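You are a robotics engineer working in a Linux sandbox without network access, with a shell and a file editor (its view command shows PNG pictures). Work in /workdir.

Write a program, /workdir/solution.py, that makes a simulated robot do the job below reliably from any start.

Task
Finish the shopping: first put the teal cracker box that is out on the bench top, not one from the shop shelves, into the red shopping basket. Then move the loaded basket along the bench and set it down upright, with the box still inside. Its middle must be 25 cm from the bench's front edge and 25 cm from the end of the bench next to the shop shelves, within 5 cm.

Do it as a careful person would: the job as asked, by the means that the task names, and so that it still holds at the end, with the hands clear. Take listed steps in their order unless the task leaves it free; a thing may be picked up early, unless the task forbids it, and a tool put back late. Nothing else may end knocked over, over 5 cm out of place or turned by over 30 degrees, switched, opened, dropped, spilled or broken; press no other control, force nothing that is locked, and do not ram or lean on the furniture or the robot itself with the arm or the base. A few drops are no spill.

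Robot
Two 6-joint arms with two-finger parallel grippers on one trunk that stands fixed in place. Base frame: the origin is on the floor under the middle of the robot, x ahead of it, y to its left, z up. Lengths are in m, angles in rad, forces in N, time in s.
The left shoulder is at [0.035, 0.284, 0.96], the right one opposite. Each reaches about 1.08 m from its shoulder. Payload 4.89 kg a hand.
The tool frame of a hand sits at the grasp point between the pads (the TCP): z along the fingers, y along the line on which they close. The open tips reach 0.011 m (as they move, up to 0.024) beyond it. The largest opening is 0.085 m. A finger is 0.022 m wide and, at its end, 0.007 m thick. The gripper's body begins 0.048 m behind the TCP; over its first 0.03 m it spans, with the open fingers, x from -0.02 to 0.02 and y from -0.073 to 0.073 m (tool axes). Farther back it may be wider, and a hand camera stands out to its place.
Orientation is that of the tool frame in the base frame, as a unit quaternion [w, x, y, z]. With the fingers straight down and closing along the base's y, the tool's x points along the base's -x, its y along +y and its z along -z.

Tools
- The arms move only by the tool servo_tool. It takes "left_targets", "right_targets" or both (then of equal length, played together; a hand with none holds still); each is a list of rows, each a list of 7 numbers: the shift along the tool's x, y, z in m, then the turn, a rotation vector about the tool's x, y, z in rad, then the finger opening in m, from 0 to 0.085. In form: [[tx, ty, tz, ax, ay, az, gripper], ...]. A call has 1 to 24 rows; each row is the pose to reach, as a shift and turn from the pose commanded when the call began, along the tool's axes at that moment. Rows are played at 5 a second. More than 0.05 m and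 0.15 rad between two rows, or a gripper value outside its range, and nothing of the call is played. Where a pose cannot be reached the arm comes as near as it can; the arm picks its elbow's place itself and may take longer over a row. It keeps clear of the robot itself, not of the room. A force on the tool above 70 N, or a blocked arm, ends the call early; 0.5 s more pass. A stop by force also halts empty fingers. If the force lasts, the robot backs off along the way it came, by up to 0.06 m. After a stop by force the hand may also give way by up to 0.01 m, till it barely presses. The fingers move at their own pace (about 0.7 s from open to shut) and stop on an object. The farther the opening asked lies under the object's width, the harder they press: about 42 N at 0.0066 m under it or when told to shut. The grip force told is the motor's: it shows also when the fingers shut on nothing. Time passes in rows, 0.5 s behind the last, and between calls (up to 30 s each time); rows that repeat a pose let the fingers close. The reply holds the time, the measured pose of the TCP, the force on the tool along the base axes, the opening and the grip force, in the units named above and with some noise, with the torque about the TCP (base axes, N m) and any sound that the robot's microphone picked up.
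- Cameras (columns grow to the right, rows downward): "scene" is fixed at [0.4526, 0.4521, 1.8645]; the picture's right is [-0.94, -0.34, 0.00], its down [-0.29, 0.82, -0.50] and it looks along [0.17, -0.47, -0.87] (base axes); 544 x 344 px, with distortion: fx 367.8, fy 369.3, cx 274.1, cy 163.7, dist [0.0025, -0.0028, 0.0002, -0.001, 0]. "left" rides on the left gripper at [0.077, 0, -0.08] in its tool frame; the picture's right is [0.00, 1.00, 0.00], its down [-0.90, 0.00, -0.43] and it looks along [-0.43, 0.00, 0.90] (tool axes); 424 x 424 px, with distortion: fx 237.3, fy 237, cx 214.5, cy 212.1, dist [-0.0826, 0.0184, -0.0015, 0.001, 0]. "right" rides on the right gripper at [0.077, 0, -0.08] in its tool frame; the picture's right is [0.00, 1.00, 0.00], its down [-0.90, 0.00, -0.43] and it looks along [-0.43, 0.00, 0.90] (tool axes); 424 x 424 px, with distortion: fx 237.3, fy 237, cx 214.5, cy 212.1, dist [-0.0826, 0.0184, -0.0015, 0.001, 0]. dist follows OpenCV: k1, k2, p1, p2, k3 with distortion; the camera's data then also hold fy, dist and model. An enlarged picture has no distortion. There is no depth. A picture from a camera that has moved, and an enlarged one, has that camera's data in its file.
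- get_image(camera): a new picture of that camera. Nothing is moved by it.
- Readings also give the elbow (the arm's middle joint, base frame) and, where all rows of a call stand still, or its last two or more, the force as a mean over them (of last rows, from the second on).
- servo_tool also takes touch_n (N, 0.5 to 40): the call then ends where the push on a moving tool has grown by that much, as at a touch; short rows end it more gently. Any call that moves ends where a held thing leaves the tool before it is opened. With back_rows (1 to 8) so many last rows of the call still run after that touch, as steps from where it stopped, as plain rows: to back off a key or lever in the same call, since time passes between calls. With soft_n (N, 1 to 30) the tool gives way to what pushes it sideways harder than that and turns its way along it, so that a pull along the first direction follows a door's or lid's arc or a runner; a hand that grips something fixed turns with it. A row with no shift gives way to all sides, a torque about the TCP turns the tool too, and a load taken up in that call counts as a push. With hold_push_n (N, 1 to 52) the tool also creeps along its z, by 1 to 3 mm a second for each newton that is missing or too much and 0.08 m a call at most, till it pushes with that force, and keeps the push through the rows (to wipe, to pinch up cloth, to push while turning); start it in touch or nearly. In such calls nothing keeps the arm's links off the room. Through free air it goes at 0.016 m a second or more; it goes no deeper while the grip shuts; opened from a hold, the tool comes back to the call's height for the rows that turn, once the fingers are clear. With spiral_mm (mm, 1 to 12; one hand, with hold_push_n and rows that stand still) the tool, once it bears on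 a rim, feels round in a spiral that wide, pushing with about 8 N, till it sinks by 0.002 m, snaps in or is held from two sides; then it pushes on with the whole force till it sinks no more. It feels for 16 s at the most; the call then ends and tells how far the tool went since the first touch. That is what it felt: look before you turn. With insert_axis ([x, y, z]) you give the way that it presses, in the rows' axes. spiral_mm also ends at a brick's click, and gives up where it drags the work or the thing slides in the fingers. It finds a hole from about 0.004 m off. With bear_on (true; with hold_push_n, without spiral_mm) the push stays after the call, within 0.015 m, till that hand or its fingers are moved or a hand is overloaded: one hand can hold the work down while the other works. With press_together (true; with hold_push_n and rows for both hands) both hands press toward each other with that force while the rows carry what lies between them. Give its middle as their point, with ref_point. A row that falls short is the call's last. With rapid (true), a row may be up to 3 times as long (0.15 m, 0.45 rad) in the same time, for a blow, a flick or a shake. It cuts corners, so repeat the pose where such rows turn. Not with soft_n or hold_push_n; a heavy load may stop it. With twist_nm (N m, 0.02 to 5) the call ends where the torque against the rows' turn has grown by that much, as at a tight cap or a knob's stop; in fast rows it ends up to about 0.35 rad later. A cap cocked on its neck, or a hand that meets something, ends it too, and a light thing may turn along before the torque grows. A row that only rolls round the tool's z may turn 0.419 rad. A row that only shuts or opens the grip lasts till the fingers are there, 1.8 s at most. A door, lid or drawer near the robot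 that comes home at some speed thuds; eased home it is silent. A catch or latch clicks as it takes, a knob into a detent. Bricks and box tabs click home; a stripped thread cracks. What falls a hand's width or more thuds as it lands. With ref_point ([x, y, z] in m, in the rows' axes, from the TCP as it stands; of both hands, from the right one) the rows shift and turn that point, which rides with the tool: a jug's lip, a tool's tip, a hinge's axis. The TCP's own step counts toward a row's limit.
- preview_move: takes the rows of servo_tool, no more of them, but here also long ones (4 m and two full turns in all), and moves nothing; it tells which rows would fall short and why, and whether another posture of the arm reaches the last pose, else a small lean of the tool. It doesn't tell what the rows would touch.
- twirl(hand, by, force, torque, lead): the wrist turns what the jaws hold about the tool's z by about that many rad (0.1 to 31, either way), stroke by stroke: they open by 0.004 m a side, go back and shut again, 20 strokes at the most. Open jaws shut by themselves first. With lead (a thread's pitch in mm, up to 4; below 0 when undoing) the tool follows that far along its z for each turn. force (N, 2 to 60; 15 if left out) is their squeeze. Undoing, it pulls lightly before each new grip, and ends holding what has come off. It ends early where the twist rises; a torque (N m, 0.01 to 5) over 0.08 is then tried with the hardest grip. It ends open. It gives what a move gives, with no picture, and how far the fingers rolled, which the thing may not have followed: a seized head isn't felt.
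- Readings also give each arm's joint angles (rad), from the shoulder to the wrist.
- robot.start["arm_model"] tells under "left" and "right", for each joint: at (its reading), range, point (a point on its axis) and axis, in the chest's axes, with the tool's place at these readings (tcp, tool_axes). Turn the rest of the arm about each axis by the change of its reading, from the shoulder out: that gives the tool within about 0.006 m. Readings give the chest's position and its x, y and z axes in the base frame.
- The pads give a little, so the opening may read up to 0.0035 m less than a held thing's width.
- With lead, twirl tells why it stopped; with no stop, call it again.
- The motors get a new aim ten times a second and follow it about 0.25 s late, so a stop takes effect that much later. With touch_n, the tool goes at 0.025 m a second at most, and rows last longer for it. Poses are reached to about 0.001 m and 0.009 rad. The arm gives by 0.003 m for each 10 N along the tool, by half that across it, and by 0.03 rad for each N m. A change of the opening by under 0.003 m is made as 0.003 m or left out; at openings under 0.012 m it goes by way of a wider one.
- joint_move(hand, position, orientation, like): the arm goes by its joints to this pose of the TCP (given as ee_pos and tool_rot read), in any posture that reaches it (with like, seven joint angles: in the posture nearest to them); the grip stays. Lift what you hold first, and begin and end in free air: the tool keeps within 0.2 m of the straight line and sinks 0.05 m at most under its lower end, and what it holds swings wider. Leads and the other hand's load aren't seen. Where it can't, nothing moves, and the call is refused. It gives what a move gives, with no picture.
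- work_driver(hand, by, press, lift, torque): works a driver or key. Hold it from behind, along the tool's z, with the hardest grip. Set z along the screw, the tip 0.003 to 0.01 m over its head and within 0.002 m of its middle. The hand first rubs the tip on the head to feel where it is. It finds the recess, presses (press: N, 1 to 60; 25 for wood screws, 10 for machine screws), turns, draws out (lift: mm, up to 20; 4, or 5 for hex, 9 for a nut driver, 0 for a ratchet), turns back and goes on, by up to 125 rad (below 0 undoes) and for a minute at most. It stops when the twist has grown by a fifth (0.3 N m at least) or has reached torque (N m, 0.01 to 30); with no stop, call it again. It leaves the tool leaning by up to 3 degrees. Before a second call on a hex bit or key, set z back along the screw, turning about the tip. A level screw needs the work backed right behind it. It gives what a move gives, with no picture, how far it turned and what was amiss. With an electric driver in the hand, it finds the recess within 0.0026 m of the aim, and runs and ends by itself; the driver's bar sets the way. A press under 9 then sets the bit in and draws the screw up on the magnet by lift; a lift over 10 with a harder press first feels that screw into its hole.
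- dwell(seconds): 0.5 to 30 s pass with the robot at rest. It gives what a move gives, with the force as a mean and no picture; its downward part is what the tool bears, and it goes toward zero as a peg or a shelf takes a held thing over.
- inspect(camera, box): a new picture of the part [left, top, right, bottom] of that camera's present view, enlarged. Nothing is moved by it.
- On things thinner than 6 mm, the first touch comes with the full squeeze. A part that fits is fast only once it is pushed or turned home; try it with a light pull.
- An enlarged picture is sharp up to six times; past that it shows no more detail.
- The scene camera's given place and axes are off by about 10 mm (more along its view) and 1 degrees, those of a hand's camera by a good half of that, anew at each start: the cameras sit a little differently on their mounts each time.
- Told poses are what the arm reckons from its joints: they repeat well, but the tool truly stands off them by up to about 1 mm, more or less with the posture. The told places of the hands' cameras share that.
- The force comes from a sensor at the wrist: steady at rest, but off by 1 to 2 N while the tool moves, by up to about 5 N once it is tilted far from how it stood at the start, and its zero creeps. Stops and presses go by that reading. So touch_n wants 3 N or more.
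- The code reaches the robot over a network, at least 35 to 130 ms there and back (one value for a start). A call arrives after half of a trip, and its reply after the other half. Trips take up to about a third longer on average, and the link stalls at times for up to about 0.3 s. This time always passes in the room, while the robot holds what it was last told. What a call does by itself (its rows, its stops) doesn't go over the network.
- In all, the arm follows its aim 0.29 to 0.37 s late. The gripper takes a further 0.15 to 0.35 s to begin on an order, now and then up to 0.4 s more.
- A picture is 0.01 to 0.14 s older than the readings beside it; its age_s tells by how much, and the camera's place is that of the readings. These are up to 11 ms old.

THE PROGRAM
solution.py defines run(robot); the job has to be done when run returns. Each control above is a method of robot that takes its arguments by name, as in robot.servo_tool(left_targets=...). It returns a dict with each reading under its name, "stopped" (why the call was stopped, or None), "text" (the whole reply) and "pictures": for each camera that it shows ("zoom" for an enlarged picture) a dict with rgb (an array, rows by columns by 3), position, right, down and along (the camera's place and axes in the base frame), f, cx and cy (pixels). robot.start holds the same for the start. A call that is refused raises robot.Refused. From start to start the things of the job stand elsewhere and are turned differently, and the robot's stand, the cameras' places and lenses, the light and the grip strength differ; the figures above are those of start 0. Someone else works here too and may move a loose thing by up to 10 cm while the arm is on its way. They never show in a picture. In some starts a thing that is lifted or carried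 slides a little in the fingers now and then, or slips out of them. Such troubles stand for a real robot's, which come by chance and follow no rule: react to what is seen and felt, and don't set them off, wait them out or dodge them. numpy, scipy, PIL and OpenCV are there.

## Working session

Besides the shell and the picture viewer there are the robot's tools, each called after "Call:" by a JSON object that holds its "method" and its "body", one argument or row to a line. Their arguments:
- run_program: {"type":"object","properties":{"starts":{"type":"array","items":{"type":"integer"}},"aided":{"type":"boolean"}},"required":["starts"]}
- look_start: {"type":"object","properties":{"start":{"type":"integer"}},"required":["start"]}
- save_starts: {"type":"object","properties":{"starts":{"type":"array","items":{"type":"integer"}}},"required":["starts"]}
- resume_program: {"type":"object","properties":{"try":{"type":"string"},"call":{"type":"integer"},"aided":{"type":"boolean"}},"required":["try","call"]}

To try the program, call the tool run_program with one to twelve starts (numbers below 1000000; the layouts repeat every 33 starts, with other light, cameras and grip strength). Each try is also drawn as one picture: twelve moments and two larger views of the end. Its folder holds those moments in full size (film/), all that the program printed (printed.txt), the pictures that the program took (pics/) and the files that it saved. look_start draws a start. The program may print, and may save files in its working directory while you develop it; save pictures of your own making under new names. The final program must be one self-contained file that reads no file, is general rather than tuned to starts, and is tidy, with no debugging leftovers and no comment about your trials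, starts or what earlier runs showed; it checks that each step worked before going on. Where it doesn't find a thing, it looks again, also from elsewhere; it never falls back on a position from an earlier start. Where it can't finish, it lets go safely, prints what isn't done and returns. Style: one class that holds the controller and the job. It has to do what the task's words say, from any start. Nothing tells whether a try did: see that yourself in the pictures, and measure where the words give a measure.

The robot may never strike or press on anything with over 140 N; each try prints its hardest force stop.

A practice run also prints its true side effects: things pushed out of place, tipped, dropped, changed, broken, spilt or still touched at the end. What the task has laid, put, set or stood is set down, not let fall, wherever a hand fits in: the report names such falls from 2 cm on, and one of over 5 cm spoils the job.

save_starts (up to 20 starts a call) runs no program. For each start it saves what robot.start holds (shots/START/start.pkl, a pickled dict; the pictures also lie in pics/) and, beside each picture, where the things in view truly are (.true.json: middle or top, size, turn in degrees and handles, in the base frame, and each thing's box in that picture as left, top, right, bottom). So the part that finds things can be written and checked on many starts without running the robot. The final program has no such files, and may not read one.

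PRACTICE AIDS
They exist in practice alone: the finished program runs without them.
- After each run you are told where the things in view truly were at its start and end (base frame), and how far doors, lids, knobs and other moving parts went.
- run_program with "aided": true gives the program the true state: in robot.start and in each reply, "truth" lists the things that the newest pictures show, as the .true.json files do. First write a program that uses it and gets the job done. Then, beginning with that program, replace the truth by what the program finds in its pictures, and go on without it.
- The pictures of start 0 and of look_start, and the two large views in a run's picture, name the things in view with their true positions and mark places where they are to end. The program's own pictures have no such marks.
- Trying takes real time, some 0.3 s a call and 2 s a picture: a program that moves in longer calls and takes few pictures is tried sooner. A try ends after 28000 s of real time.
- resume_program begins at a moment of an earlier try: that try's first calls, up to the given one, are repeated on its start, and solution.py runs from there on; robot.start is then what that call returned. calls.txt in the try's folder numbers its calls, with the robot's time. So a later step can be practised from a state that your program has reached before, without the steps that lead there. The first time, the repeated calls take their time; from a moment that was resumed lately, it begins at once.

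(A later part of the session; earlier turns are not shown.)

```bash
        spots = balance + rays * runs.min(axis=-1, keepdims=True)
        outward = np.eye(3)[np.argmin(runs, axis=-1)] * np.sign(np.pad(rays, ((0, 0), (0, 1))))
        along = np.cross(UP, outward)
        spots = np.column_stack([spots, np.full(len(spots), BASKET_HEIGHT)])
        from_corner = np.abs(along[:, :2]) @ RIM_MIDDLE - np.abs(dot(spots, along))
        from_box = np.maximum(np.abs(placed(np.linalg.inv(box), spots)) - np.divide(self.box_shape.size, 2), 0)
        usable = (from_corner > RIM_CORNER + 0.008) & (np.linalg.norm(from_box, axis=-1) > 0.05)
        sides, leans = grid([1, -1], np.radians([0, 15, 25, 35, 42, -15, -25, -35]))
        down = -np.cos(WALL_LEAN) * UP - np.sin(WALL_LEAN) * outward
        grips = pinch(spots[:, None], down[:, None], along[:, None] * sides[:, None], leans, 0.031)
        opposite = (np.arange(len(angles)) + len(angles) // 2) % len(angles)
        index = np.cumsum(usable) - 1
        backs = frame(np.outer([-HOVER, 0, 0, 0, 0, 0, -HOVER], UP))
        best = (np.inf, None, None)
        for turn in np.radians([0, 15, -15, 30, -30, 45, -45, 65, -65, 90, -90]):
            if 0.7 * abs(turn) > best[0]:
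                break
            baskets = self.carry_path(turn, np.array([0, 0, 0.25, 0.5, 0.75, 1, 1]))
            baskets[1:-1, 2, 3] += CARRY_HEIGHT
            costs, arms = {}, {}
            for hand in HANDS:
                cost, arms[hand] = self.strain(hand, baskets @ grips[usable][:, :, None] @ backs, baskets)
                costs[hand] = np.full(grips.shape[:2], np.inf)
                costs[hand][usable] = cost + np.where(leans < 0, 1.3, 0.8) * leans**2
            pairs = costs["right"][:, :, None] + costs["left"][opposite][:, None, :] + 0.7 * abs(turn)
            for spot, right, left in zip(*np.unravel_index(np.argsort(pairs, axis=None)[:300], pairs.shape)):
                if pairs[spot, right, left] >= best[0]:
                    break
                gap = gap_between((arms["right"][0][index[spot], right], arms["right"][1]),
                                  (arms["left"][0][index[opposite[spot]], left], arms["left"][1])).min()
                cost = pairs[spot, right, left] + 10 * max(0.08 - gap, 0)
                if gap > 0.03 and cost < best[0]:
                    best = (cost, {"right": grips[spot, right], "left": grips[opposite[spot], left]}, turn)
        if best[1] is None:
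            raise Trouble("the hands cannot carry the basket from where it stands")
        return best[1:]
E
cat > dev/p3_job.py <<'E'

    # ------------------------------------------------------------ looking

    def look(self, hand):
        """A view from the hand's camera, without what the fingers, the other arm and a held box hide."""
        blockers = [placed(self.aim[hand], part) for part in finger_parts(self.reading[hand + "_gripper_width"])]
        blockers += [middle + 1.7 * radius * CUBE for middle, radius in zip(*self.balls(OTHER[hand], self.aim[OTHER[hand]]))]
        if self.grip is not None:
            blockers.append(placed(self.aim["right"] @ np.linalg.inv(self.grip), 1.15 * CUBE * self.box_shape.size))
        return view_from(self.robot.get_image(camera=hand)["pictures"][hand], self.mount[hand], blockers)

    def survey(self):
        """Learn how the cameras sit, roughly where the basket and the box are, and where the bench's corner is."""
        self.travel({"left": downward(0.53, 0.33), "right": downward(0.53, -0.33)})
        for hand in HANDS:
            pictures = [reply["pictures"][hand] for reply in (self.robot.start, self.robot.get_image(camera=hand))]
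            self.mount[hand] = camera_mount(pictures, self.reading[hand + "_gripper_width"])
        views = [self.look(hand) for hand in HANDS]
        basket, box = sight(views, [BASKET]), sight(views[1:], BOXES)
        self.basket = basket.pose if certain(basket, 0.1) else None
        self.box = box.pose if box else None
        beyond = 0.15 + (0 if self.basket is None else self.basket[1, 3])
        corners = [bench_corner(views[0], beyond)]
        for x, y in ((0.56, 0.5), (0.46, 0.42), (0.6, 0.4), (0.46, 0.62), (0.42, 0.25)):
            self.travel({"left": downward(x, y)})
            corners.append(bench_corner(self.look("left"), beyond))
            for (first, first_clarity), (second, second_clarity) in combinations(corners, 2):
                if np.linalg.norm(first - second) < 0.025 and min(first_clarity, second_clarity) > 1.5:
                    self.corner = np.append((first + second) / 2, BENCH_Z)
                    return
        raise Trouble("the bench's corner was not found")

    def search(self, hand, shapes, last, places, distance):
        """Look down on the last known place and then on the others until a view shows the thing well."""
        for place in ([] if last is None else [last[:3, 3]]) + [self.corner + [x, y, 0] for x, y in places]:
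            for attempt in range(3):
                target = np.append(place[:2], BENCH_Z + 0.15)
                pose = self.view_pose(hand, target, distance, self.aim[OTHER[hand]], elsewhere=attempt > 0)
                if pose is None:
                    break
                self.travel({hand: pose})
                view = self.look(hand)
                sighting = sight([view], shapes, last, self.corner[1])
                if certain(sighting, 0.85):
                    return sighting, view
                if sighting is None or sighting.match < 0.3:
                    break
                place = sighting.pose[:3, 3]
        return None, None

    def find_things(self):
        """Find the basket and the box anew."""
        self.travel({"right": PARKED["right"]})
        basket, view = self.search("left", [BASKET], self.basket, product((0.25, 0.4), (-0.6, -0.3, -0.9)), 0.5)
        if basket is None:
            raise Trouble("the basket was not found")
        self.basket = basket.pose
        box = sight([view], BOXES, None, self.corner[1])
        if box is None or box.match < 0.3 or not self.in_basket(box.pose):
            last = box.pose if certain(box, 0.5) else self.box
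            self.travel({"left": PARKED["left"]})
            box = self.search("right", BOXES, last, product((0.15, 0.35), (-1, -0.75, -1.25, -0.5)), 0.36)[0]
        if box is None:
            raise Trouble("the box was not found")
        self.box, self.box_shape = box.pose, box.shape

    def in_basket(self, box):
        return rim_distance(placed(np.linalg.inv(self.basket), box[None, :3, 3]))[0] < -0.02

    def box_moved(self, seen, by):
        """Look at the box again from where the right hand is."""
        box = sight([self.look("right")], [self.box_shape], self.box, self.corner[1])
        if not certain(box, seen):
            raise Trouble("the box is no longer where it was")
        shift, turn = apart(self.box, box.pose)
        self.box = box.pose
        return max(shift, 0.1 * turn) > by

    def basket_moved(self, hands, seen, by):
        """Look at the basket again from where these hands are."""
        basket = sight([self.look(hand) for hand in hands], [BASKET], self.basket, self.corner[1])
        if not certain(basket, seen):
            raise Trouble("the basket is no longer where it was")
        shift, turn = apart(self.basket, basket.pose)
        if self.in_basket(self.box):
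            self.box = basket.pose @ np.linalg.inv(self.basket) @ self.box
        self.basket = basket.pose
        return max(shift, 0.2 * turn) > by

    def watch_pose(self, way):
        """A pose for the left hand's camera on the basket, clear of the right hand's way."""
        pose = self.view_pose("left", self.basket[:3, 3] + 0.15 * UP, 0.5, way)
        if pose is None:
            raise Trouble("the left hand has no room to watch the basket")
        return pose

    # ------------------------------------------------------------ the job

    def grip_box(self):
        """Take the box by its top, no harder than needed."""
        if self.box_shape.size == FLAT:
            raise Trouble("the box lies flat and is too wide for the fingers")
        grip, way = self.plan_box_grip()
        self.travel({"left": self.watch_pose(way), "right": standoff(self.box @ grip)})
        if self.box_moved(0.5, 0.015):
            raise Trouble("the box has been moved")
        self.line({"right": standoff(self.box @ grip)})
        self.reach_for({"right": self.box @ grip})
        planned = self.box
        if self.box_moved(0.2, 0.02):
            raise Trouble("the box has been moved")
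        self.box = planned
        for opening in (0.049, 0.046, 0.043, 0.040, 0.037):
            self.set_fingers(["right"], opening)
            if self.reading["right_grasp_force"] > BOX_GRIP:
                break
        if not self.holds("right") or not 0.044 < self.reading["right_gripper_width"] < 0.062:
            raise Trouble("the fingers did not close on the box")
        self.grip = grip

    def load_box(self):
        """Lift the box over the rim and stand it in the basket. If that cannot be done, it is put back."""
        self.grip_box()
        way = np.array([self.box])
        try:
            self.basket_moved(["left"], 0.45, 0)
            way = self.plan_lift(self.grip)[0]
            self.bring({"right": way @ self.grip}, 0.03)
            self.basket_moved(["left"], 0.45, 0)
            for _ in range(4):
                across, down, cost = self.plan_drop(way[-1], self.grip)
                if not np.isfinite(cost):
                    raise Trouble("the basket is out of the box's reach")
                poses = np.array([*across[::4], down]) @ self.grip
                if gap_between(self.balls("left", self.aim["left"]), self.balls("right", poses)) < 0.035:
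                    self.travel({"left": self.watch_pose(poses)})
                way = np.concatenate([way, across])
                self.bring({"right": across @ self.grip}, 0.03)
                if not self.basket_moved(["left"], 0.3, 0.015):
                    break
            else:
                raise Trouble("the basket does not stay in its place")
            way = np.concatenate([way, [down]])
            self.bring({"right": [raised(down, 0.04) @ self.grip]}, 0.03, touch_n=8)
            self.box = down
        except Trouble:
            self.box = self.aim["right"] @ np.linalg.inv(self.grip)
            if self.holds("right"):
                here = np.argmin(np.linalg.norm(way[:, :3, 3] - self.box[:3, 3], axis=-1))
                if here > 1:
                    self.sweep({"right": way[here - 1:0:-1] @ self.grip}, 0.03)
                self.box = way[0]
            raise
        self.let_go()

    def carry_basket(self):
        """Take the basket by two sides of its rim, so that it stays level, and carry it to the goal."""
        grips, turn = self.plan_carry()
        self.opening = dict.fromkeys(HANDS, RIM_OPEN)
        self.travel({hand: standoff(self.basket @ grips[hand]) for hand in HANDS})
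        if self.basket_moved(HANDS, 0, 0.02):
            raise Trouble("the basket has been moved")
        self.line({hand: standoff(self.basket @ grips[hand]) for hand in HANDS})
        self.reach_for({hand: self.basket @ grips[hand] for hand in HANDS})
        planned = self.basket
        if self.basket_moved(HANDS, 0, 0.02):
            raise Trouble("the basket has been moved")
        self.basket = planned
        self.set_fingers(HANDS, 0.0)
        if not all(self.holds(hand) and self.reading[hand + "_gripper_width"] < 0.03 for hand in HANDS):
            raise Trouble("the fingers did not close on the rim")
        path = raised(self.carry_path(turn, np.linspace(0, 1, 31)), CARRY_HEIGHT)
        try:
            self.bring({hand: path[:1] @ grips[hand] for hand in HANDS}, 0.008)
            self.bring({hand: path @ grips[hand] for hand in HANDS}, 0.025)
        finally:
            now = self.aim["left"] @ np.linalg.inv(grips["left"])
            now = level(*now[:2, 3], BENCH_Z, yaw_of(now))
            self.box, self.basket = now @ np.linalg.inv(self.basket) @ self.box, now
        self.let_go()

    def run(self):
        """Look, do the next step that is open, and look again, until all is done."""
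        missing = "the box is not in the basket, and the basket has not been moved"
        for _ in range(ROUNDS):
            try:
                if self.corner is None:
                    self.survey()
                self.find_things()
                off_goal = np.linalg.norm(self.basket[:3, 3] - self.corner - GOAL)
                if not self.in_basket(self.box):
                    missing = "the box is not in the basket, and the basket is not at its place"
                    self.load_box()
                elif off_goal > GOAL_TOLERANCE:
                    missing = "the loaded basket is not at its place"
                    self.carry_basket()
                else:
                    self.park()
                    print(f"Done: the box is in the basket, which stands {100 * off_goal:.1f} cm from its mark.")
                    return
            except (Trouble, self.robot.Refused) as trouble:
                print(f"Setback: {trouble}.")
                self.let_go()
        self.park()
        print(f"Not done: {missing}.")


def run(robot):
    Shopper(robot).run()
E
python3 - <<'E'
s=open('/workdir/dev/p0_head.py').read()
s=s.replace('''HANDS = ("left", "right")
''','''HANDS = ("left", "right")
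OTHER = {"left": "right", "right": "left"}
''').replace('''GOAL_TOLERANCE = 0.025
''','''GOAL_TOLERANCE = 0.025
ROUNDS = 12
''')
open('/workdir/dev/p0_head.py','w').write(s)
E
cat > dev/devtail.py <<'E'


# ---- development only: records what the program saw and did
def run(robot):
    import pickle, functools, time
    out = open('say.txt', 'w'); T = {}; log = []; last = {}
    class Proxy:
        start = robot.start; Refused = robot.Refused
        def __getattr__(self, name):
            def call(**k):
                r = getattr(robot, name)(**k)
                for t in r.get('truth', []): T[t['name']] = t
                last['t'] = r.get('time', last.get('t'))
                if name == 'get_image': last['pic'] = r['pictures'][k['camera']]
                elif r.get('stopped') or r.get('heard'): print('   stop', (r['stopped'] or '')[:90], r.get('heard'), file=out)
                return r
            return call
    S = Shopper(Proxy())
    def tr(n):
        t = T.get(n); return None if t is None else (t['centre'], t['yaw'], t.get('tilt'))
    def fmt(p): return None if p is None else (p[:3, 3].round(3).tolist(), round(float(np.degrees(yaw_of(p)))))
    def wrap(name):
        f = getattr(S, name)
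        def g(*a, **k):
            try: return f(*a, **k)
            finally:
                r = S.reading
                if name == 'look':
                    log.append(dict(hand=a[0], pic=last['pic'], truth=dict(T), aim=dict(S.aim), grip=S.grip, box=S.box, basket=S.basket, size=S.box_shape.size, mount=S.mount[a[0]], tag=__import__('sys')._getframe(1).f_code.co_name, reading={k: v for k, v in r.items() if k not in ('pictures', 'truth', 'arm_model')}))
                else:
                    print(f"{last.get('t', 0):6.1f} {name:13s}", *[f"{h[0]}:Fz{r[h+'_force'][2]} w{r[h+'_gripper_width']} g{r[h+'_grasp_force']}" for h in S.unloaded], 'box', fmt(S.box), S.box_shape.size[2], tr('butter cracker box') or '', 'bas', fmt(S.basket), tr('shopping basket') or '', file=out, flush=True)
        setattr(S, name, g)
    for name in 'look survey find_things grip_box bring set_down let_go basket_moved box_moved reach_for park'.split(): wrap(name)
    global sight
    plain = sight
    def sight(*a, **k):
        s = plain(*a, **k)
        print('   sight', len(log) - 1, None if s is None else (s.shape.size[2], fmt(s.pose), round(float(s.seen), 2), round(float(s.match), 2), round(float(s.spill), 2)), file=out); return s
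    if 'HOOK' in globals(): HOOK(S, T)
    try: S.run()
    finally:
        print('corner', S.corner, file=out); out.close()
        pickle.dump(dict(log=log, start=dict(robot.start), corner=S.corner), open('log.pkl', 'wb'))
E
cat > build.sh <<'E'
#!/bin/bash
cd /workdir
cat dev/p0_head.py dev/p1_see.py dev/p2_ctrl.py dev/p3_job.py > clean.py
cp clean.py solution.py
if [ "$1" = dev ]; then shift; cat "$@" dev/devtail.py </dev/null >> solution.py; fi
python3 -c "import solution" && wc -l solution.py
E
chmod +x build.sh; ./build.sh dev; python3 -m pyflakes clean.py 2>&1 | head; cat tplan.py | head -40
```

```text
982 solution.py
python3.13: No module named pyflakes
import sys,time,pickle
exec(open('dev/p0_head.py').read()+open('dev/p2_ctrl.py').read())
from tab import truth
class Rb: pass
def setup(s,rng=None):
    r=Rb(); r.start=pickle.load(open(f'shots/{s}/start.pkl','rb')); S=Shopper(r); T=truth(s)
    b=T.get('bench top',{'top':{15:[.861,-.275],17:[.811,-.325],23:[.861,-.275],24:[.861,-.325]}.get(s)})['top']
    S.corner=level(b[0]-.401,b[1]+.975,.86,0.)
    k=T['shopping basket'];S.basket=level(*k['centre'][:2],.86,np.radians(k['yaw']))
    k=T['butter cracker box'];S.box=level(*k['centre'],np.radians(k['yaw']))
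    return S
if __name__=='__main__':
  for s in range(33):
    S=setup(s);t=time.time()
    try:
        grip,way=S.plan_box_grip();lift,c1=S.plan_lift(S.box,grip);ac,dn,c2=S.plan_drop(lift[-1],grip)
        t1=time.time()-t
        rel=lambda P:(np.linalg.inv(S.basket)@P)[:2,3].round(3)
        o=f"lean {np.degrees(np.arccos(-grip[2,2])):.0f} draw {np.linalg.norm(lift[-1][:2,3]-lift[0][:2,3]):.2f} c {c1:.2f} {c2:.2f} over {rel(ac[-1])} down {rel(dn)} turn {np.degrees(np.unwrap(yaw_of(ac))[-1]-yaw_of(ac[0])):.0f} t {t1:.1f}"
        S.box=dn;t=time.time();g,turn=S.plan_carry()
        B=S.carry_path(turn,np.linspace(0,1,9))
        o+=f" | turn {np.degrees(turn):.0f} "+' '.join(f"{h[0]} {g[h][:2,3].round(2)} {np.degrees(np.arccos(-g[h][2,2])):.0f} sp {joints_for(S.limb[h],B@g[h])[1].min():.3f}" for h in HANDS)+f" gap {gap_between(S.balls('left',B@g['left']),S.balls('right',B@g['right'])).min():.2f} t {time.time()-t:.1f}"
        print(s,o)
    except Trouble as e: print(s,e)
```

```bash
cd /workdir && cat build.sh && cat dev/p0_head.py && cat dev/p1_see.py
```

```text
#!/bin/bash
cd /workdir
cat dev/p0_head.py dev/p1_see.py dev/p2_ctrl.py dev/p3_job.py > clean.py
cp clean.py solution.py
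if [ "$1" = dev ]; then shift; cat "$@" dev/devtail.py </dev/null >> solution.py; fi
python3 -c "import solution" && wc -l solution.py
"""Put the teal cracker box into the red basket, then carry the basket to the end of the bench."""
from collections import namedtuple
from itertools import combinations, product

import cv2
import numpy as np
from scipy.ndimage import gaussian_filter1d, map_coordinates, maximum_filter1d, uniform_filter, uniform_filter1d
from scipy.optimize import minimize
from scipy.spatial.transform import Rotation

HANDS = ("left", "right")
OTHER = {"left": "right", "right": "left"}
AHEAD, LEFT, UP = np.eye(3)

# The things of the job, in metres. A thing's frame has x along its length and z upward.
BENCH_Z = 0.86
UPRIGHT, ON_EDGE, FLAT = (0.127, 0.055, 0.212), (0.212, 0.055, 0.127), (0.212, 0.127, 0.055)
BOX_GRIP = 16                           # N; much more would crush the box
BOX_SHARE = 0.37                        # of the loaded basket's weight
BASKET_HEIGHT = 0.23
BASKET_FLOOR = 0.004
RIM = np.array([0.215, 0.150])          # half sizes of the rim's outside
RIM_MIDDLE = RIM - 0.0065
RIM_CORNER = 0.045
FOOT = np.array([0.172, 0.107])         # half sizes of the basket's underside
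WALL_LEAN = np.radians(8)
HANDLE_TOP = BASKET_HEIGHT + 0.010      # the handles lie folded on the rim
CARRY_HEIGHT = 0.03
GOAL = np.array([0.25, -0.25, 0])       # from the bench's front corner at the shelves
GOAL_TOLERANCE = 0.025
ROUNDS = 12

# Blocks that the arms keep out of (least and greatest x, y, z), measured from that corner.
FURNITURE = np.array([
    [(0, -3, -1), (1, 0, 0.04)],                    # the bench and the small things on it
    [(0.43, -3, 0), (1, -0.85, 0.10)],              # the till's keys
    [(0.48, -3, 0), (1, -0.42, 0.20)],              # the scanner and the carton
    [(0.52, -3, 0), (1, -0.72, 0.40)],              # the till's display
    [(0.09, -3, 0), (0.17, -1.195, 0.185)],         # other goods
    [(0.27, 0.135, -1), (3, 3, 2)]])                # the shelves

# The hand.
OPEN = 0.085
RIM_OPEN = 0.058
HOVER = 0.09                            # a hand waits this far back from a grip
CAMERA = np.array([[0, -0.9024, -0.4309, 0.0768], [1, 0, 0, 0], [0, -0.4309, 0.9024, -0.0803], [0, 0, 0, 1]])
HAND_BALLS = np.array([                 # x, y, z, radius in the tool frame
    [0, 0, -0.26, 0.05], [0, 0, -0.19, 0.046], [0, 0, -0.145, 0.042], [0, 0, -0.11, 0.04],
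    [0.05, 0, -0.098, 0.014], [0.082, 0, -0.088, 0.028],
    [0, 0.052, -0.068, 0.022], [0, -0.052, -0.068, 0.022],
    [0, 0.05, -0.03, 0.016], [0, -0.05, -0.03, 0.016], [0, 0.046, 0, 0.014], [0, -0.046, 0, 0.014]])
FINGER_BALLS = 6

Limb = namedtuple("Limb", "base upper fore offset wrist hand limits")
View = namedtuple("View", "rgb eye matrix free")
Colour = namedtuple("Colour", "hue hue_range chroma doubt")
Shape = namedtuple("Shape", "colour size height parts")
Sighting = namedtuple("Sighting", "shape pose seen match spill")


class Trouble(Exception):
    """A step did not work."""


# ---------------------------------------------------------------- geometry

def unit(v):
    return v / np.linalg.norm(v, axis=-1, keepdims=True)


def dot(a, b):
    return np.sum(a * b, axis=-1)


def frame(place=(0, 0, 0), turn=(0, 0, 0)):
    """Poses (4 x 4) from places and rotation vectors."""
    place, turn = np.broadcast_arrays(np.asarray(place, float), np.asarray(turn, float))
    pose = np.tile(np.eye(4), place.shape[:-1] + (1, 1))
    pose[..., :3, :3] = Rotation.from_rotvec(turn.reshape(-1, 3).copy()).as_matrix().reshape(turn.shape + (3,))
    pose[..., :3, 3] = place
    return pose


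def aimed(place, z, x):
    """Poses with the given z axis and the x axis nearest to the given one."""
    place, z, x = np.broadcast_arrays(np.asarray(place, float), unit(z), x)
    x = unit(x - z * dot(x, z)[..., None])
    pose = frame(place)
    pose[..., :3, :3] = np.stack([x, np.cross(z, x), z], axis=-1)
    return pose


def level(x, y, z, yaw):
    return frame(np.stack(np.broadcast_arrays(x, y, z), axis=-1), np.multiply.outer(yaw, UP))


def yaw_of(pose):
    return np.arctan2(pose[..., 1, 0], pose[..., 0, 0])


def placed(pose, points):
    return points @ np.swapaxes(pose[..., :3, :3], -1, -2) + pose[..., None, :3, 3]


def raised(pose, height):
    return frame(UP * height) @ pose


def offset_to(start, end):
    """Shift and rotation vector, in the axes of start, that lead to end."""
    step = np.linalg.inv(start) @ end
    return step[..., :3, 3], Rotation.from_matrix(step[..., :3, :3]).as_rotvec()


def apart(a, b):
    return [np.linalg.norm(part) for part in offset_to(a, b)]


def straight(start, end, shares):
    shift, turn = offset_to(start, end)
    return start @ frame(np.outer(shares, shift), np.outer(shares, turn))


def eased(rows):
    """Shares of a way for rows that begin and end gently; the longest is 1.5 times the mean."""
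    t = np.arange(1, rows + 1) / rows
    return t * t * (3 - 2 * t)


def grid(*axes):
    return [g.ravel() for g in np.meshgrid(*axes, indexing="ij")]


def ring(half, corner, height, steps=5):
    """Points round a level rectangle with rounded corners."""
    points = []
    for k, signs in enumerate([(1, 1), (-1, 1), (-1, -1), (1, -1)]):
        for a in (k + np.linspace(0, 1, steps)) * np.pi / 2:
            points.append([*((half - corner) * signs + corner * np.array([np.cos(a), np.sin(a)])), height])
    return np.array(points)


def rim_distance(points):
    """Signed level distance from the middle of the rim, for points in the basket's frame."""
    over = np.abs(points[..., :2]) - (RIM_MIDDLE - RIM_CORNER)
    return np.linalg.norm(np.maximum(over, 0), axis=-1) + np.minimum(over.max(axis=-1), 0) - RIM_CORNER


def pinch(top, down, along, lean, room):
    """Grips on an edge at `top`, leaning along it (above 0 the camera is uppermost).

    The edge comes no farther into the hand than `room` behind the grasp point.
    """
    cos, sin = np.cos(lean)[..., None], np.sin(lean)[..., None]
    depth = room * cos - 0.02 * np.abs(sin)
    return aimed(top + depth * down, cos * down + sin * along, cos * along - sin * down)


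def standoff(grip):
    """Where a hand waits before and after a grip: back along its fingers, and above the basket."""
    pose = grip @ frame(-HOVER * UP)
    pose[..., 2, 3] = np.maximum(pose[..., 2, 3], BENCH_Z + HANDLE_TOP + 0.035)
    return pose


def downward(x, y):
    return aimed([x, y, BENCH_Z + 0.47], -UP, -AHEAD)


CUBE = np.array(list(product((-0.5, 0.5), repeat=3)))
TEAL = Colour(hue=172, hue_range=26, chroma=0.17, doubt=0.25)
RED = Colour(hue=-2, hue_range=18, chroma=0.3, doubt=0.4)
BOXES = [Shape(TEAL, size, BENCH_Z + size[2] / 2, [(1, CUBE * size)]) for size in (UPRIGHT, ON_EDGE, FLAT)]
BASKET = Shape(RED, (*(2 * RIM), BASKET_HEIGHT), BENCH_Z, [
    (1, np.vstack([ring(RIM, RIM_CORNER, BASKET_HEIGHT), ring(RIM, RIM_CORNER, BASKET_HEIGHT - 0.02),
                   ring(FOOT, 0.025, 0.002)])),
    (-2, ring(RIM - 0.001, RIM_CORNER, BASKET_HEIGHT + 0.004)),         # the dark handles lie between these two
    (2, ring(RIM - 0.011, RIM_CORNER - 0.01, BASKET_HEIGHT + 0.004))])
PARKED = {"left": downward(0.42, 0.42), "right": downward(0.42, -0.45)}


# ---------------------------------------------------------------- kinematics

def limb_from(model, chest):
    """Link lengths and joint limits of an arm with three parallel joints."""
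    points, across = np.array(model["point"]) + chest, unit(np.array(model["axis"][1]))

    def length(v):
        return np.linalg.norm(v - across * dot(v, across))

    return Limb(base=points[0], upper=length(points[3] - points[1]), fore=length(points[4] - points[3]),
                offset=dot(points[5] - points[0], across), wrist=abs(dot(points[6] - points[5], model["axis"][5])),
                hand=dot(np.array(model["tcp"]) + chest - points[5], np.array(model["tool_axes"][2])),
                limits=np.array([[-1.4, 1.4], model["range"][1], model["range"][3], [-0.1, 3.4], [-1.15, 1.15],
                                 np.array(model["range"][6]) * 0.985]))


def joints_for(limb, pose):
    """Elbow-up joint angles (heading, shoulder, elbow, pitch, swing, roll) and the reach to spare."""
    x, z = pose[..., :3, 0], pose[..., :3, 2]
    centre = pose[..., :3, 3] - limb.hand * z - limb.base
    radius = np.maximum(np.hypot(centre[..., 0], centre[..., 1]), abs(limb.offset))
    heading = np.arctan2(centre[..., 1], centre[..., 0]) - np.arcsin(limb.offset / radius)
    forward = np.stack([np.cos(heading), np.sin(heading), 0 * heading], axis=-1)
    across = np.cross(UP, forward)
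    tilt = np.arctan2(-dot(z, forward), -z[..., 2])
    link = np.cos(tilt)[..., None] * forward - np.sin(tilt)[..., None] * UP
    wrist = centre - limb.wrist * link
    out, high = dot(wrist, forward), wrist[..., 2]
    span = np.hypot(out, high)
    elbow = np.arccos(np.clip((span**2 - limb.upper**2 - limb.fore**2) / (2 * limb.upper * limb.fore), -1, 1))
    shoulder = np.arctan2(out, high) - np.arctan2(limb.fore * np.sin(elbow), limb.upper + limb.fore * np.cos(elbow))
    joints = np.stack([heading, shoulder, elbow, shoulder + elbow - tilt, np.arcsin(np.clip(dot(z, across), -1, 1)),
                       np.arctan2(-dot(x, np.cross(z, link)), -dot(x, link))], axis=-1)
    allowed = np.all((joints >= limb.limits[:, 0]) & (joints <= limb.limits[:, 1]), axis=-1)
    return joints, np.where(allowed, limb.upper + limb.fore - span, -1.0)


def arm_at(limb, joints):
    """The tool's pose, and balls (middles, radii) that cover the arm from the shoulder to the fingers."""
    heading, shoulder, elbow, pitch, swing, roll = np.moveaxis(joints, -1, 0)[..., None]
    forward = np.cos(heading) * AHEAD + np.sin(heading) * LEFT
    across = np.cross(UP, forward)

    def leaning(angle):
        return np.sin(angle) * forward + np.cos(angle) * UP

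    tilt = shoulder + elbow - pitch
    upper, fore, link = limb.upper * leaning(shoulder), limb.fore * leaning(shoulder + elbow), leaning(tilt + np.pi / 2)
    side, wrist = limb.offset * across, limb.base + upper + fore
    z = np.sin(swing) * across - np.cos(swing) * leaning(tilt)
    pose = aimed(wrist + side + limb.wrist * link + limb.hand * z, z,
                 -np.cos(roll) * link - np.sin(roll) * np.cross(z, link))
    balls = [(limb.base + side + t * upper, 0.07) for t in (0.5, 0.75, 1.0)]
    balls += [(limb.base + upper + t * fore, 0.05) for t in np.linspace(0, 0.85, 7)]
    balls += [(wrist + t * side, 0.05) for t in (-0.12, 0.45)] + [(wrist + side + t * link, 0.05) for t in (-0.02, 0.04)]
    middles = np.concatenate([np.stack([b[0] for b in balls], axis=-2), placed(pose, HAND_BALLS[:, :3])], axis=-2)
    return pose, middles, np.concatenate([[b[1] for b in balls], HAND_BALLS[:, 3]])


def gap_between(first, second):
    """Least gap between two sets of balls."""
    (a, a_radii), (b, b_radii) = first, second
    gaps = np.linalg.norm(a[..., :, None, :] - b[..., None, :, :], axis=-1) - a_radii[:, None] - b_radii
    return gaps.min(axis=(-1, -2))



# ---------------------------------------------------------------- seeing

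def undistorted(picture):
    matrix = np.array([[picture["f"], 0, picture["cx"]], [0, picture["fy"], picture["cy"]], [0, 0, 1]])
    return cv2.undistort(picture["rgb"], matrix, np.array(picture["dist"])), matrix


def pixels(eye, matrix, points):
    """Where points appear in the picture of a camera with the pose `eye`."""
    seen = (points - eye[..., None, :3, 3]) @ eye[..., :3, :3]
    return (seen[..., :2] / np.maximum(seen[..., 2:], 0.02)) @ matrix[:2, :2] + matrix[:2, 2]


def sampled(image, at):
    return map_coordinates(image, [at[..., 1], at[..., 0]], order=1, mode="nearest")


def camera_mount(pictures, opening):
    """The hand camera's pose in the tool frame, from where the edges of the open fingers appear."""
    images = [undistorted(picture) for picture in pictures]
    matrix = images[0][1]
    light = cv2.GaussianBlur(np.max([rgb.max(axis=2) for rgb, _ in images], axis=0).astype(np.float32), (0, 0), 0.8)
    light = np.log(np.minimum(light, 125) + 15)
    edge, way = [], []
    for side in (1, -1):
        inner, outer = side * opening / 2, side * (opening / 2 + 0.007)
        chain = np.array([[0.011, outer, 0.002], [0.011, outer, 0.011], [0.011, inner, 0.011],
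                          [-0.011, inner, 0.011], [-0.011, inner, -0.02]])
        for a, b, count in zip(chain, chain[1:], (3, 4, 8, 12)):
            edge += [a + (b - a) * t for t in (np.arange(count) + 0.5) / count]
            way += [side * (b - a)] * count
    edge = np.array(edge)
    along = pixels(CAMERA, matrix, edge + 0.01 * np.array(way)) - pixels(CAMERA, matrix, edge)
    outward = unit(along[:, ::-1] * [-1, 1])
    mount = CAMERA
    for span, count, reach in ((0.024, 25, 3.5), (0.003, 13, 1.5), (0.0006, 7, 1.2)):
        mounts = frame(np.stack(grid(*[np.linspace(-span, span, count)] * 3), axis=-1)) @ mount
        at = pixels(mounts, matrix, edge)
        contrast = sampled(light, at + reach * outward) - sampled(light, at - reach * outward)
        mount = mounts[np.argmax(contrast.sum(axis=-1))]
    return mount


def outline(view, points):
    """Mask of the convex outline of points."""
    mask = np.zeros(view.free.shape, np.uint8)
    corners = np.clip(pixels(view.eye, view.matrix, points), -8000, 8000)
    return cv2.fillConvexPoly(mask, cv2.convexHull(np.int32(np.rint(16 * corners))), 1, cv2.LINE_8, 4)


def view_from(picture, mount, blockers):
    """A picture without distortion or colour cast. `blockers` are sets of points round what hides the scene."""
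    rgb, matrix = undistorted(picture)
    eye = frame(picture["position"])
    eye[:3, :3] = np.column_stack([picture["right"], picture["down"], picture["along"]])
    view = View(rgb.astype(np.float32), eye @ np.linalg.inv(CAMERA) @ mount, matrix, np.ones(rgb.shape[:2], bool))
    for points in blockers:
        if np.all((points - view.eye[:3, 3]) @ view.eye[:3, 2] > 0):
            view.free[outline(view, points) > 0] = False
    bright, dim = view.rgb.max(axis=2), view.rgb.min(axis=2)
    grey = view.rgb[(dim > 0.72 * bright) & (dim > 70) & (bright < 250)]
    if len(grey) > 1000:
        view.rgb[:] /= np.median(grey / grey.mean(axis=1, keepdims=True), axis=0)
    return view


def finger_parts(opening):
    """Corners of blocks that cover the fingers and the palm, in the tool frame."""
    pad = opening / 2
    blocks = [((-0.013, 0.013), (pad - 0.002, pad + 0.014), (-0.025, 0.013 + 0.16 * (OPEN - opening))),
              ((-0.022, 0.022), (pad / 2 + 0.012, pad / 2 + 0.055), (-0.06, -0.024 + 0.16 * (OPEN - opening))),
              ((-0.03, 0.02), (0, 0.04), (-0.06, -0.045))]
    return [np.array(list(product(*block))) * [1, side, 1] for block in blocks for side in (1, -1)]


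def coloured(view, colour):
    """From 0 to 1, how much each pixel has the colour."""
    rgb = cv2.GaussianBlur(view.rgb, (0, 0), 0.7)
    hue, _, value = cv2.split(cv2.cvtColor(rgb, cv2.COLOR_RGB2HSV))
    chroma = (value - rgb.min(axis=2)) / (value + 20)
    off_hue = np.abs((hue - colour.hue + 180) % 360 - 180)
    return np.clip((colour.hue_range - off_hue) / 6, 0, 1) * np.clip(2 * chroma / colour.chroma - 1.5, 0, 1) * view.free


def fit(views, shape, guesses):
    """The level pose, near one of the guesses, whose outline best covers the shape's colour; and its score."""
    evidence = [np.float32((coloured(view, shape.colour) - shape.colour.doubt) * view.free) for view in views]

    def moved(pose, change):
        return frame([change[0], change[1], 0]) @ pose @ frame(turn=UP * change[2] * 2 / shape.size[0])

    def loss(change, start, parts):
        pose = moved(start, change)
        return -sum(weight * cv2.sumElems(cv2.copyTo(image, outline(view, placed(pose, points))))[0]
                    for view, image in zip(views, evidence) for weight, points in parts)

    def improved(starts, step, parts):
        options = dict(initial_simplex=step * np.eye(4, 3, -1), xatol=abs(step) / 20, fatol=np.inf, maxfev=120)
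        found = [minimize(loss, np.zeros(3), (start, parts), "Nelder-Mead", options=options) for start in starts]
        best = np.argmin([result.fun for result in found])
        return moved(starts[best], found[best].x), -found[best].fun

    rough = improved(guesses, 0.03, shape.parts[:1])[0]
    again = improved([rough], -0.02, shape.parts[:1])[0]
    pose = improved([guesses[0], rough, again], 0.01, shape.parts)[0]
    return improved([pose], -0.005, shape.parts)


def guesses_from(views, shape, bench_end):
    """Poses on the bench that put the shape on the largest patches of its colour."""
    middle = BENCH_Z + shape.size[2] / 2
    spots = []
    for view in views:
        mask = cv2.morphologyEx(np.uint8(coloured(view, shape.colour) > 0.5), cv2.MORPH_CLOSE, np.ones((7, 7)))
        _, _, stats, centres = cv2.connectedComponentsWithStats(mask)
        for area, centre in zip(stats[1:, cv2.CC_STAT_AREA], centres[1:]):
            ray = view.eye[:3, :3] @ np.linalg.solve(view.matrix, [*centre, 1])
            x, y, _ = view.eye[:3, 3] + ray * (middle - view.eye[2, 3]) / min(ray[2], -0.1)
            if area > 150 and y < bench_end:
                spots.append((area, x, y))
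    return [level(x, y, shape.height, yaw) for _, x, y in sorted(spots, reverse=True)[:2]
            for yaw in np.radians([0, 45, 90, 135])]


def agreement(views, shape, pose):
    """Shares of the shape's outline that are in view and that have its colour, and of that colour close outside."""
    whole, seen, inside, around, outside = np.full(5, 1e-6)
    for view in views:
        colour, points = coloured(view, shape.colour), placed(pose, shape.parts[0][1])
        mask = outline(view, points)
        wider = cv2.dilate(mask, np.ones((21, 21))) > cv2.dilate(mask, np.ones((9, 9)))
        whole += cv2.contourArea(cv2.convexHull(np.float32(pixels(view.eye, view.matrix, points))))
        seen += np.sum(mask * view.free)
        inside += np.sum(mask * colour)
        around += np.sum(wider * view.free)
        outside += np.sum(wider * colour)
    return seen / whole, inside / (seen + 100), outside / (around + 100)


def sight(views, shapes, last=None, bench_end=np.inf):
    """The shape and pose that explain the views best, or None. Of two equal turns, the one nearer the last pose."""
    found = []
    for shape in shapes:
        guesses = [] if last is None else [level(*last[:2, 3], shape.height, yaw_of(last))]
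        guesses += guesses_from(views, shape, bench_end)
        if guesses:
            found.append((shape, *fit(views, shape, guesses)))
    if not found:
        return None
    shape, pose, score = max(found, key=lambda result: result[2])
    if last is not None and dot(pose[:3, 0], last[:3, 0]) < 0:
        pose = pose @ frame(turn=np.pi * UP)
    return Sighting(shape, pose, *agreement(views, shape, pose)) if score > 100 else None


def certain(sighting, seen):
    """Whether a sighting fits its pictures well, with at least that share of the thing in view."""
    return sighting is not None and sighting.seen > seen and sighting.match > 0.42 and sighting.spill < 0.08


def bench_corner(view, beyond):
    """The bench's front corner past y = `beyond`: two sharp edges round a plain patch. Also how clear it is."""
    cell, run = 0.003, 80
    x, y = np.meshgrid(np.arange(0.15, 1.0, cell), np.arange(1.1, beyond - run * cell, -cell), indexing="ij")
    at = np.float32(pixels(view.eye, view.matrix, np.stack([x, y, 0 * x + BENCH_Z], axis=-1)))
    clear = cv2.erode(np.uint8(view.free & (coloured(view, RED) < 0.1)), np.ones((11, 11)))
    clear = cv2.erode(cv2.remap(clear, at, None, cv2.INTER_NEAREST), np.ones((7, 7)))[..., None]
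    red, green, blue = cv2.split(np.log(cv2.remap(view.rgb, at, None, cv2.INTER_LINEAR) + 20))
    tones = np.dstack([green, 3 * (red - blue)])
    edges, inside = [], 0.002
    for axis in (0, 1):
        slopes = np.clip(gaussian_filter1d(gaussian_filter1d(tones, 1.2, axis, order=1), 2, 1 - axis), -0.03, 0.03)
        slopes = uniform_filter1d(slopes * clear, run, 1 - axis, origin=-run // 2)
        edge = np.linalg.norm(slopes, axis=-1) - np.linalg.norm(gaussian_filter1d(slopes, 4, axis), axis=-1)
        edges.append(np.maximum(edge, 0))
        inside += np.roll(maximum_filter1d(edges[-1], 50, axis, origin=-25), -4, axis)
    clarity = np.sqrt(edges[0] * edges[1]) / inside * uniform_filter(np.float32(clear[..., 0]), 50, origin=-25)
    clarity[y < beyond] = 0
    best = np.unravel_index(np.argmax(clarity), clarity.shape)
    return np.array([x[best], y[best]]), clarity[best]
```

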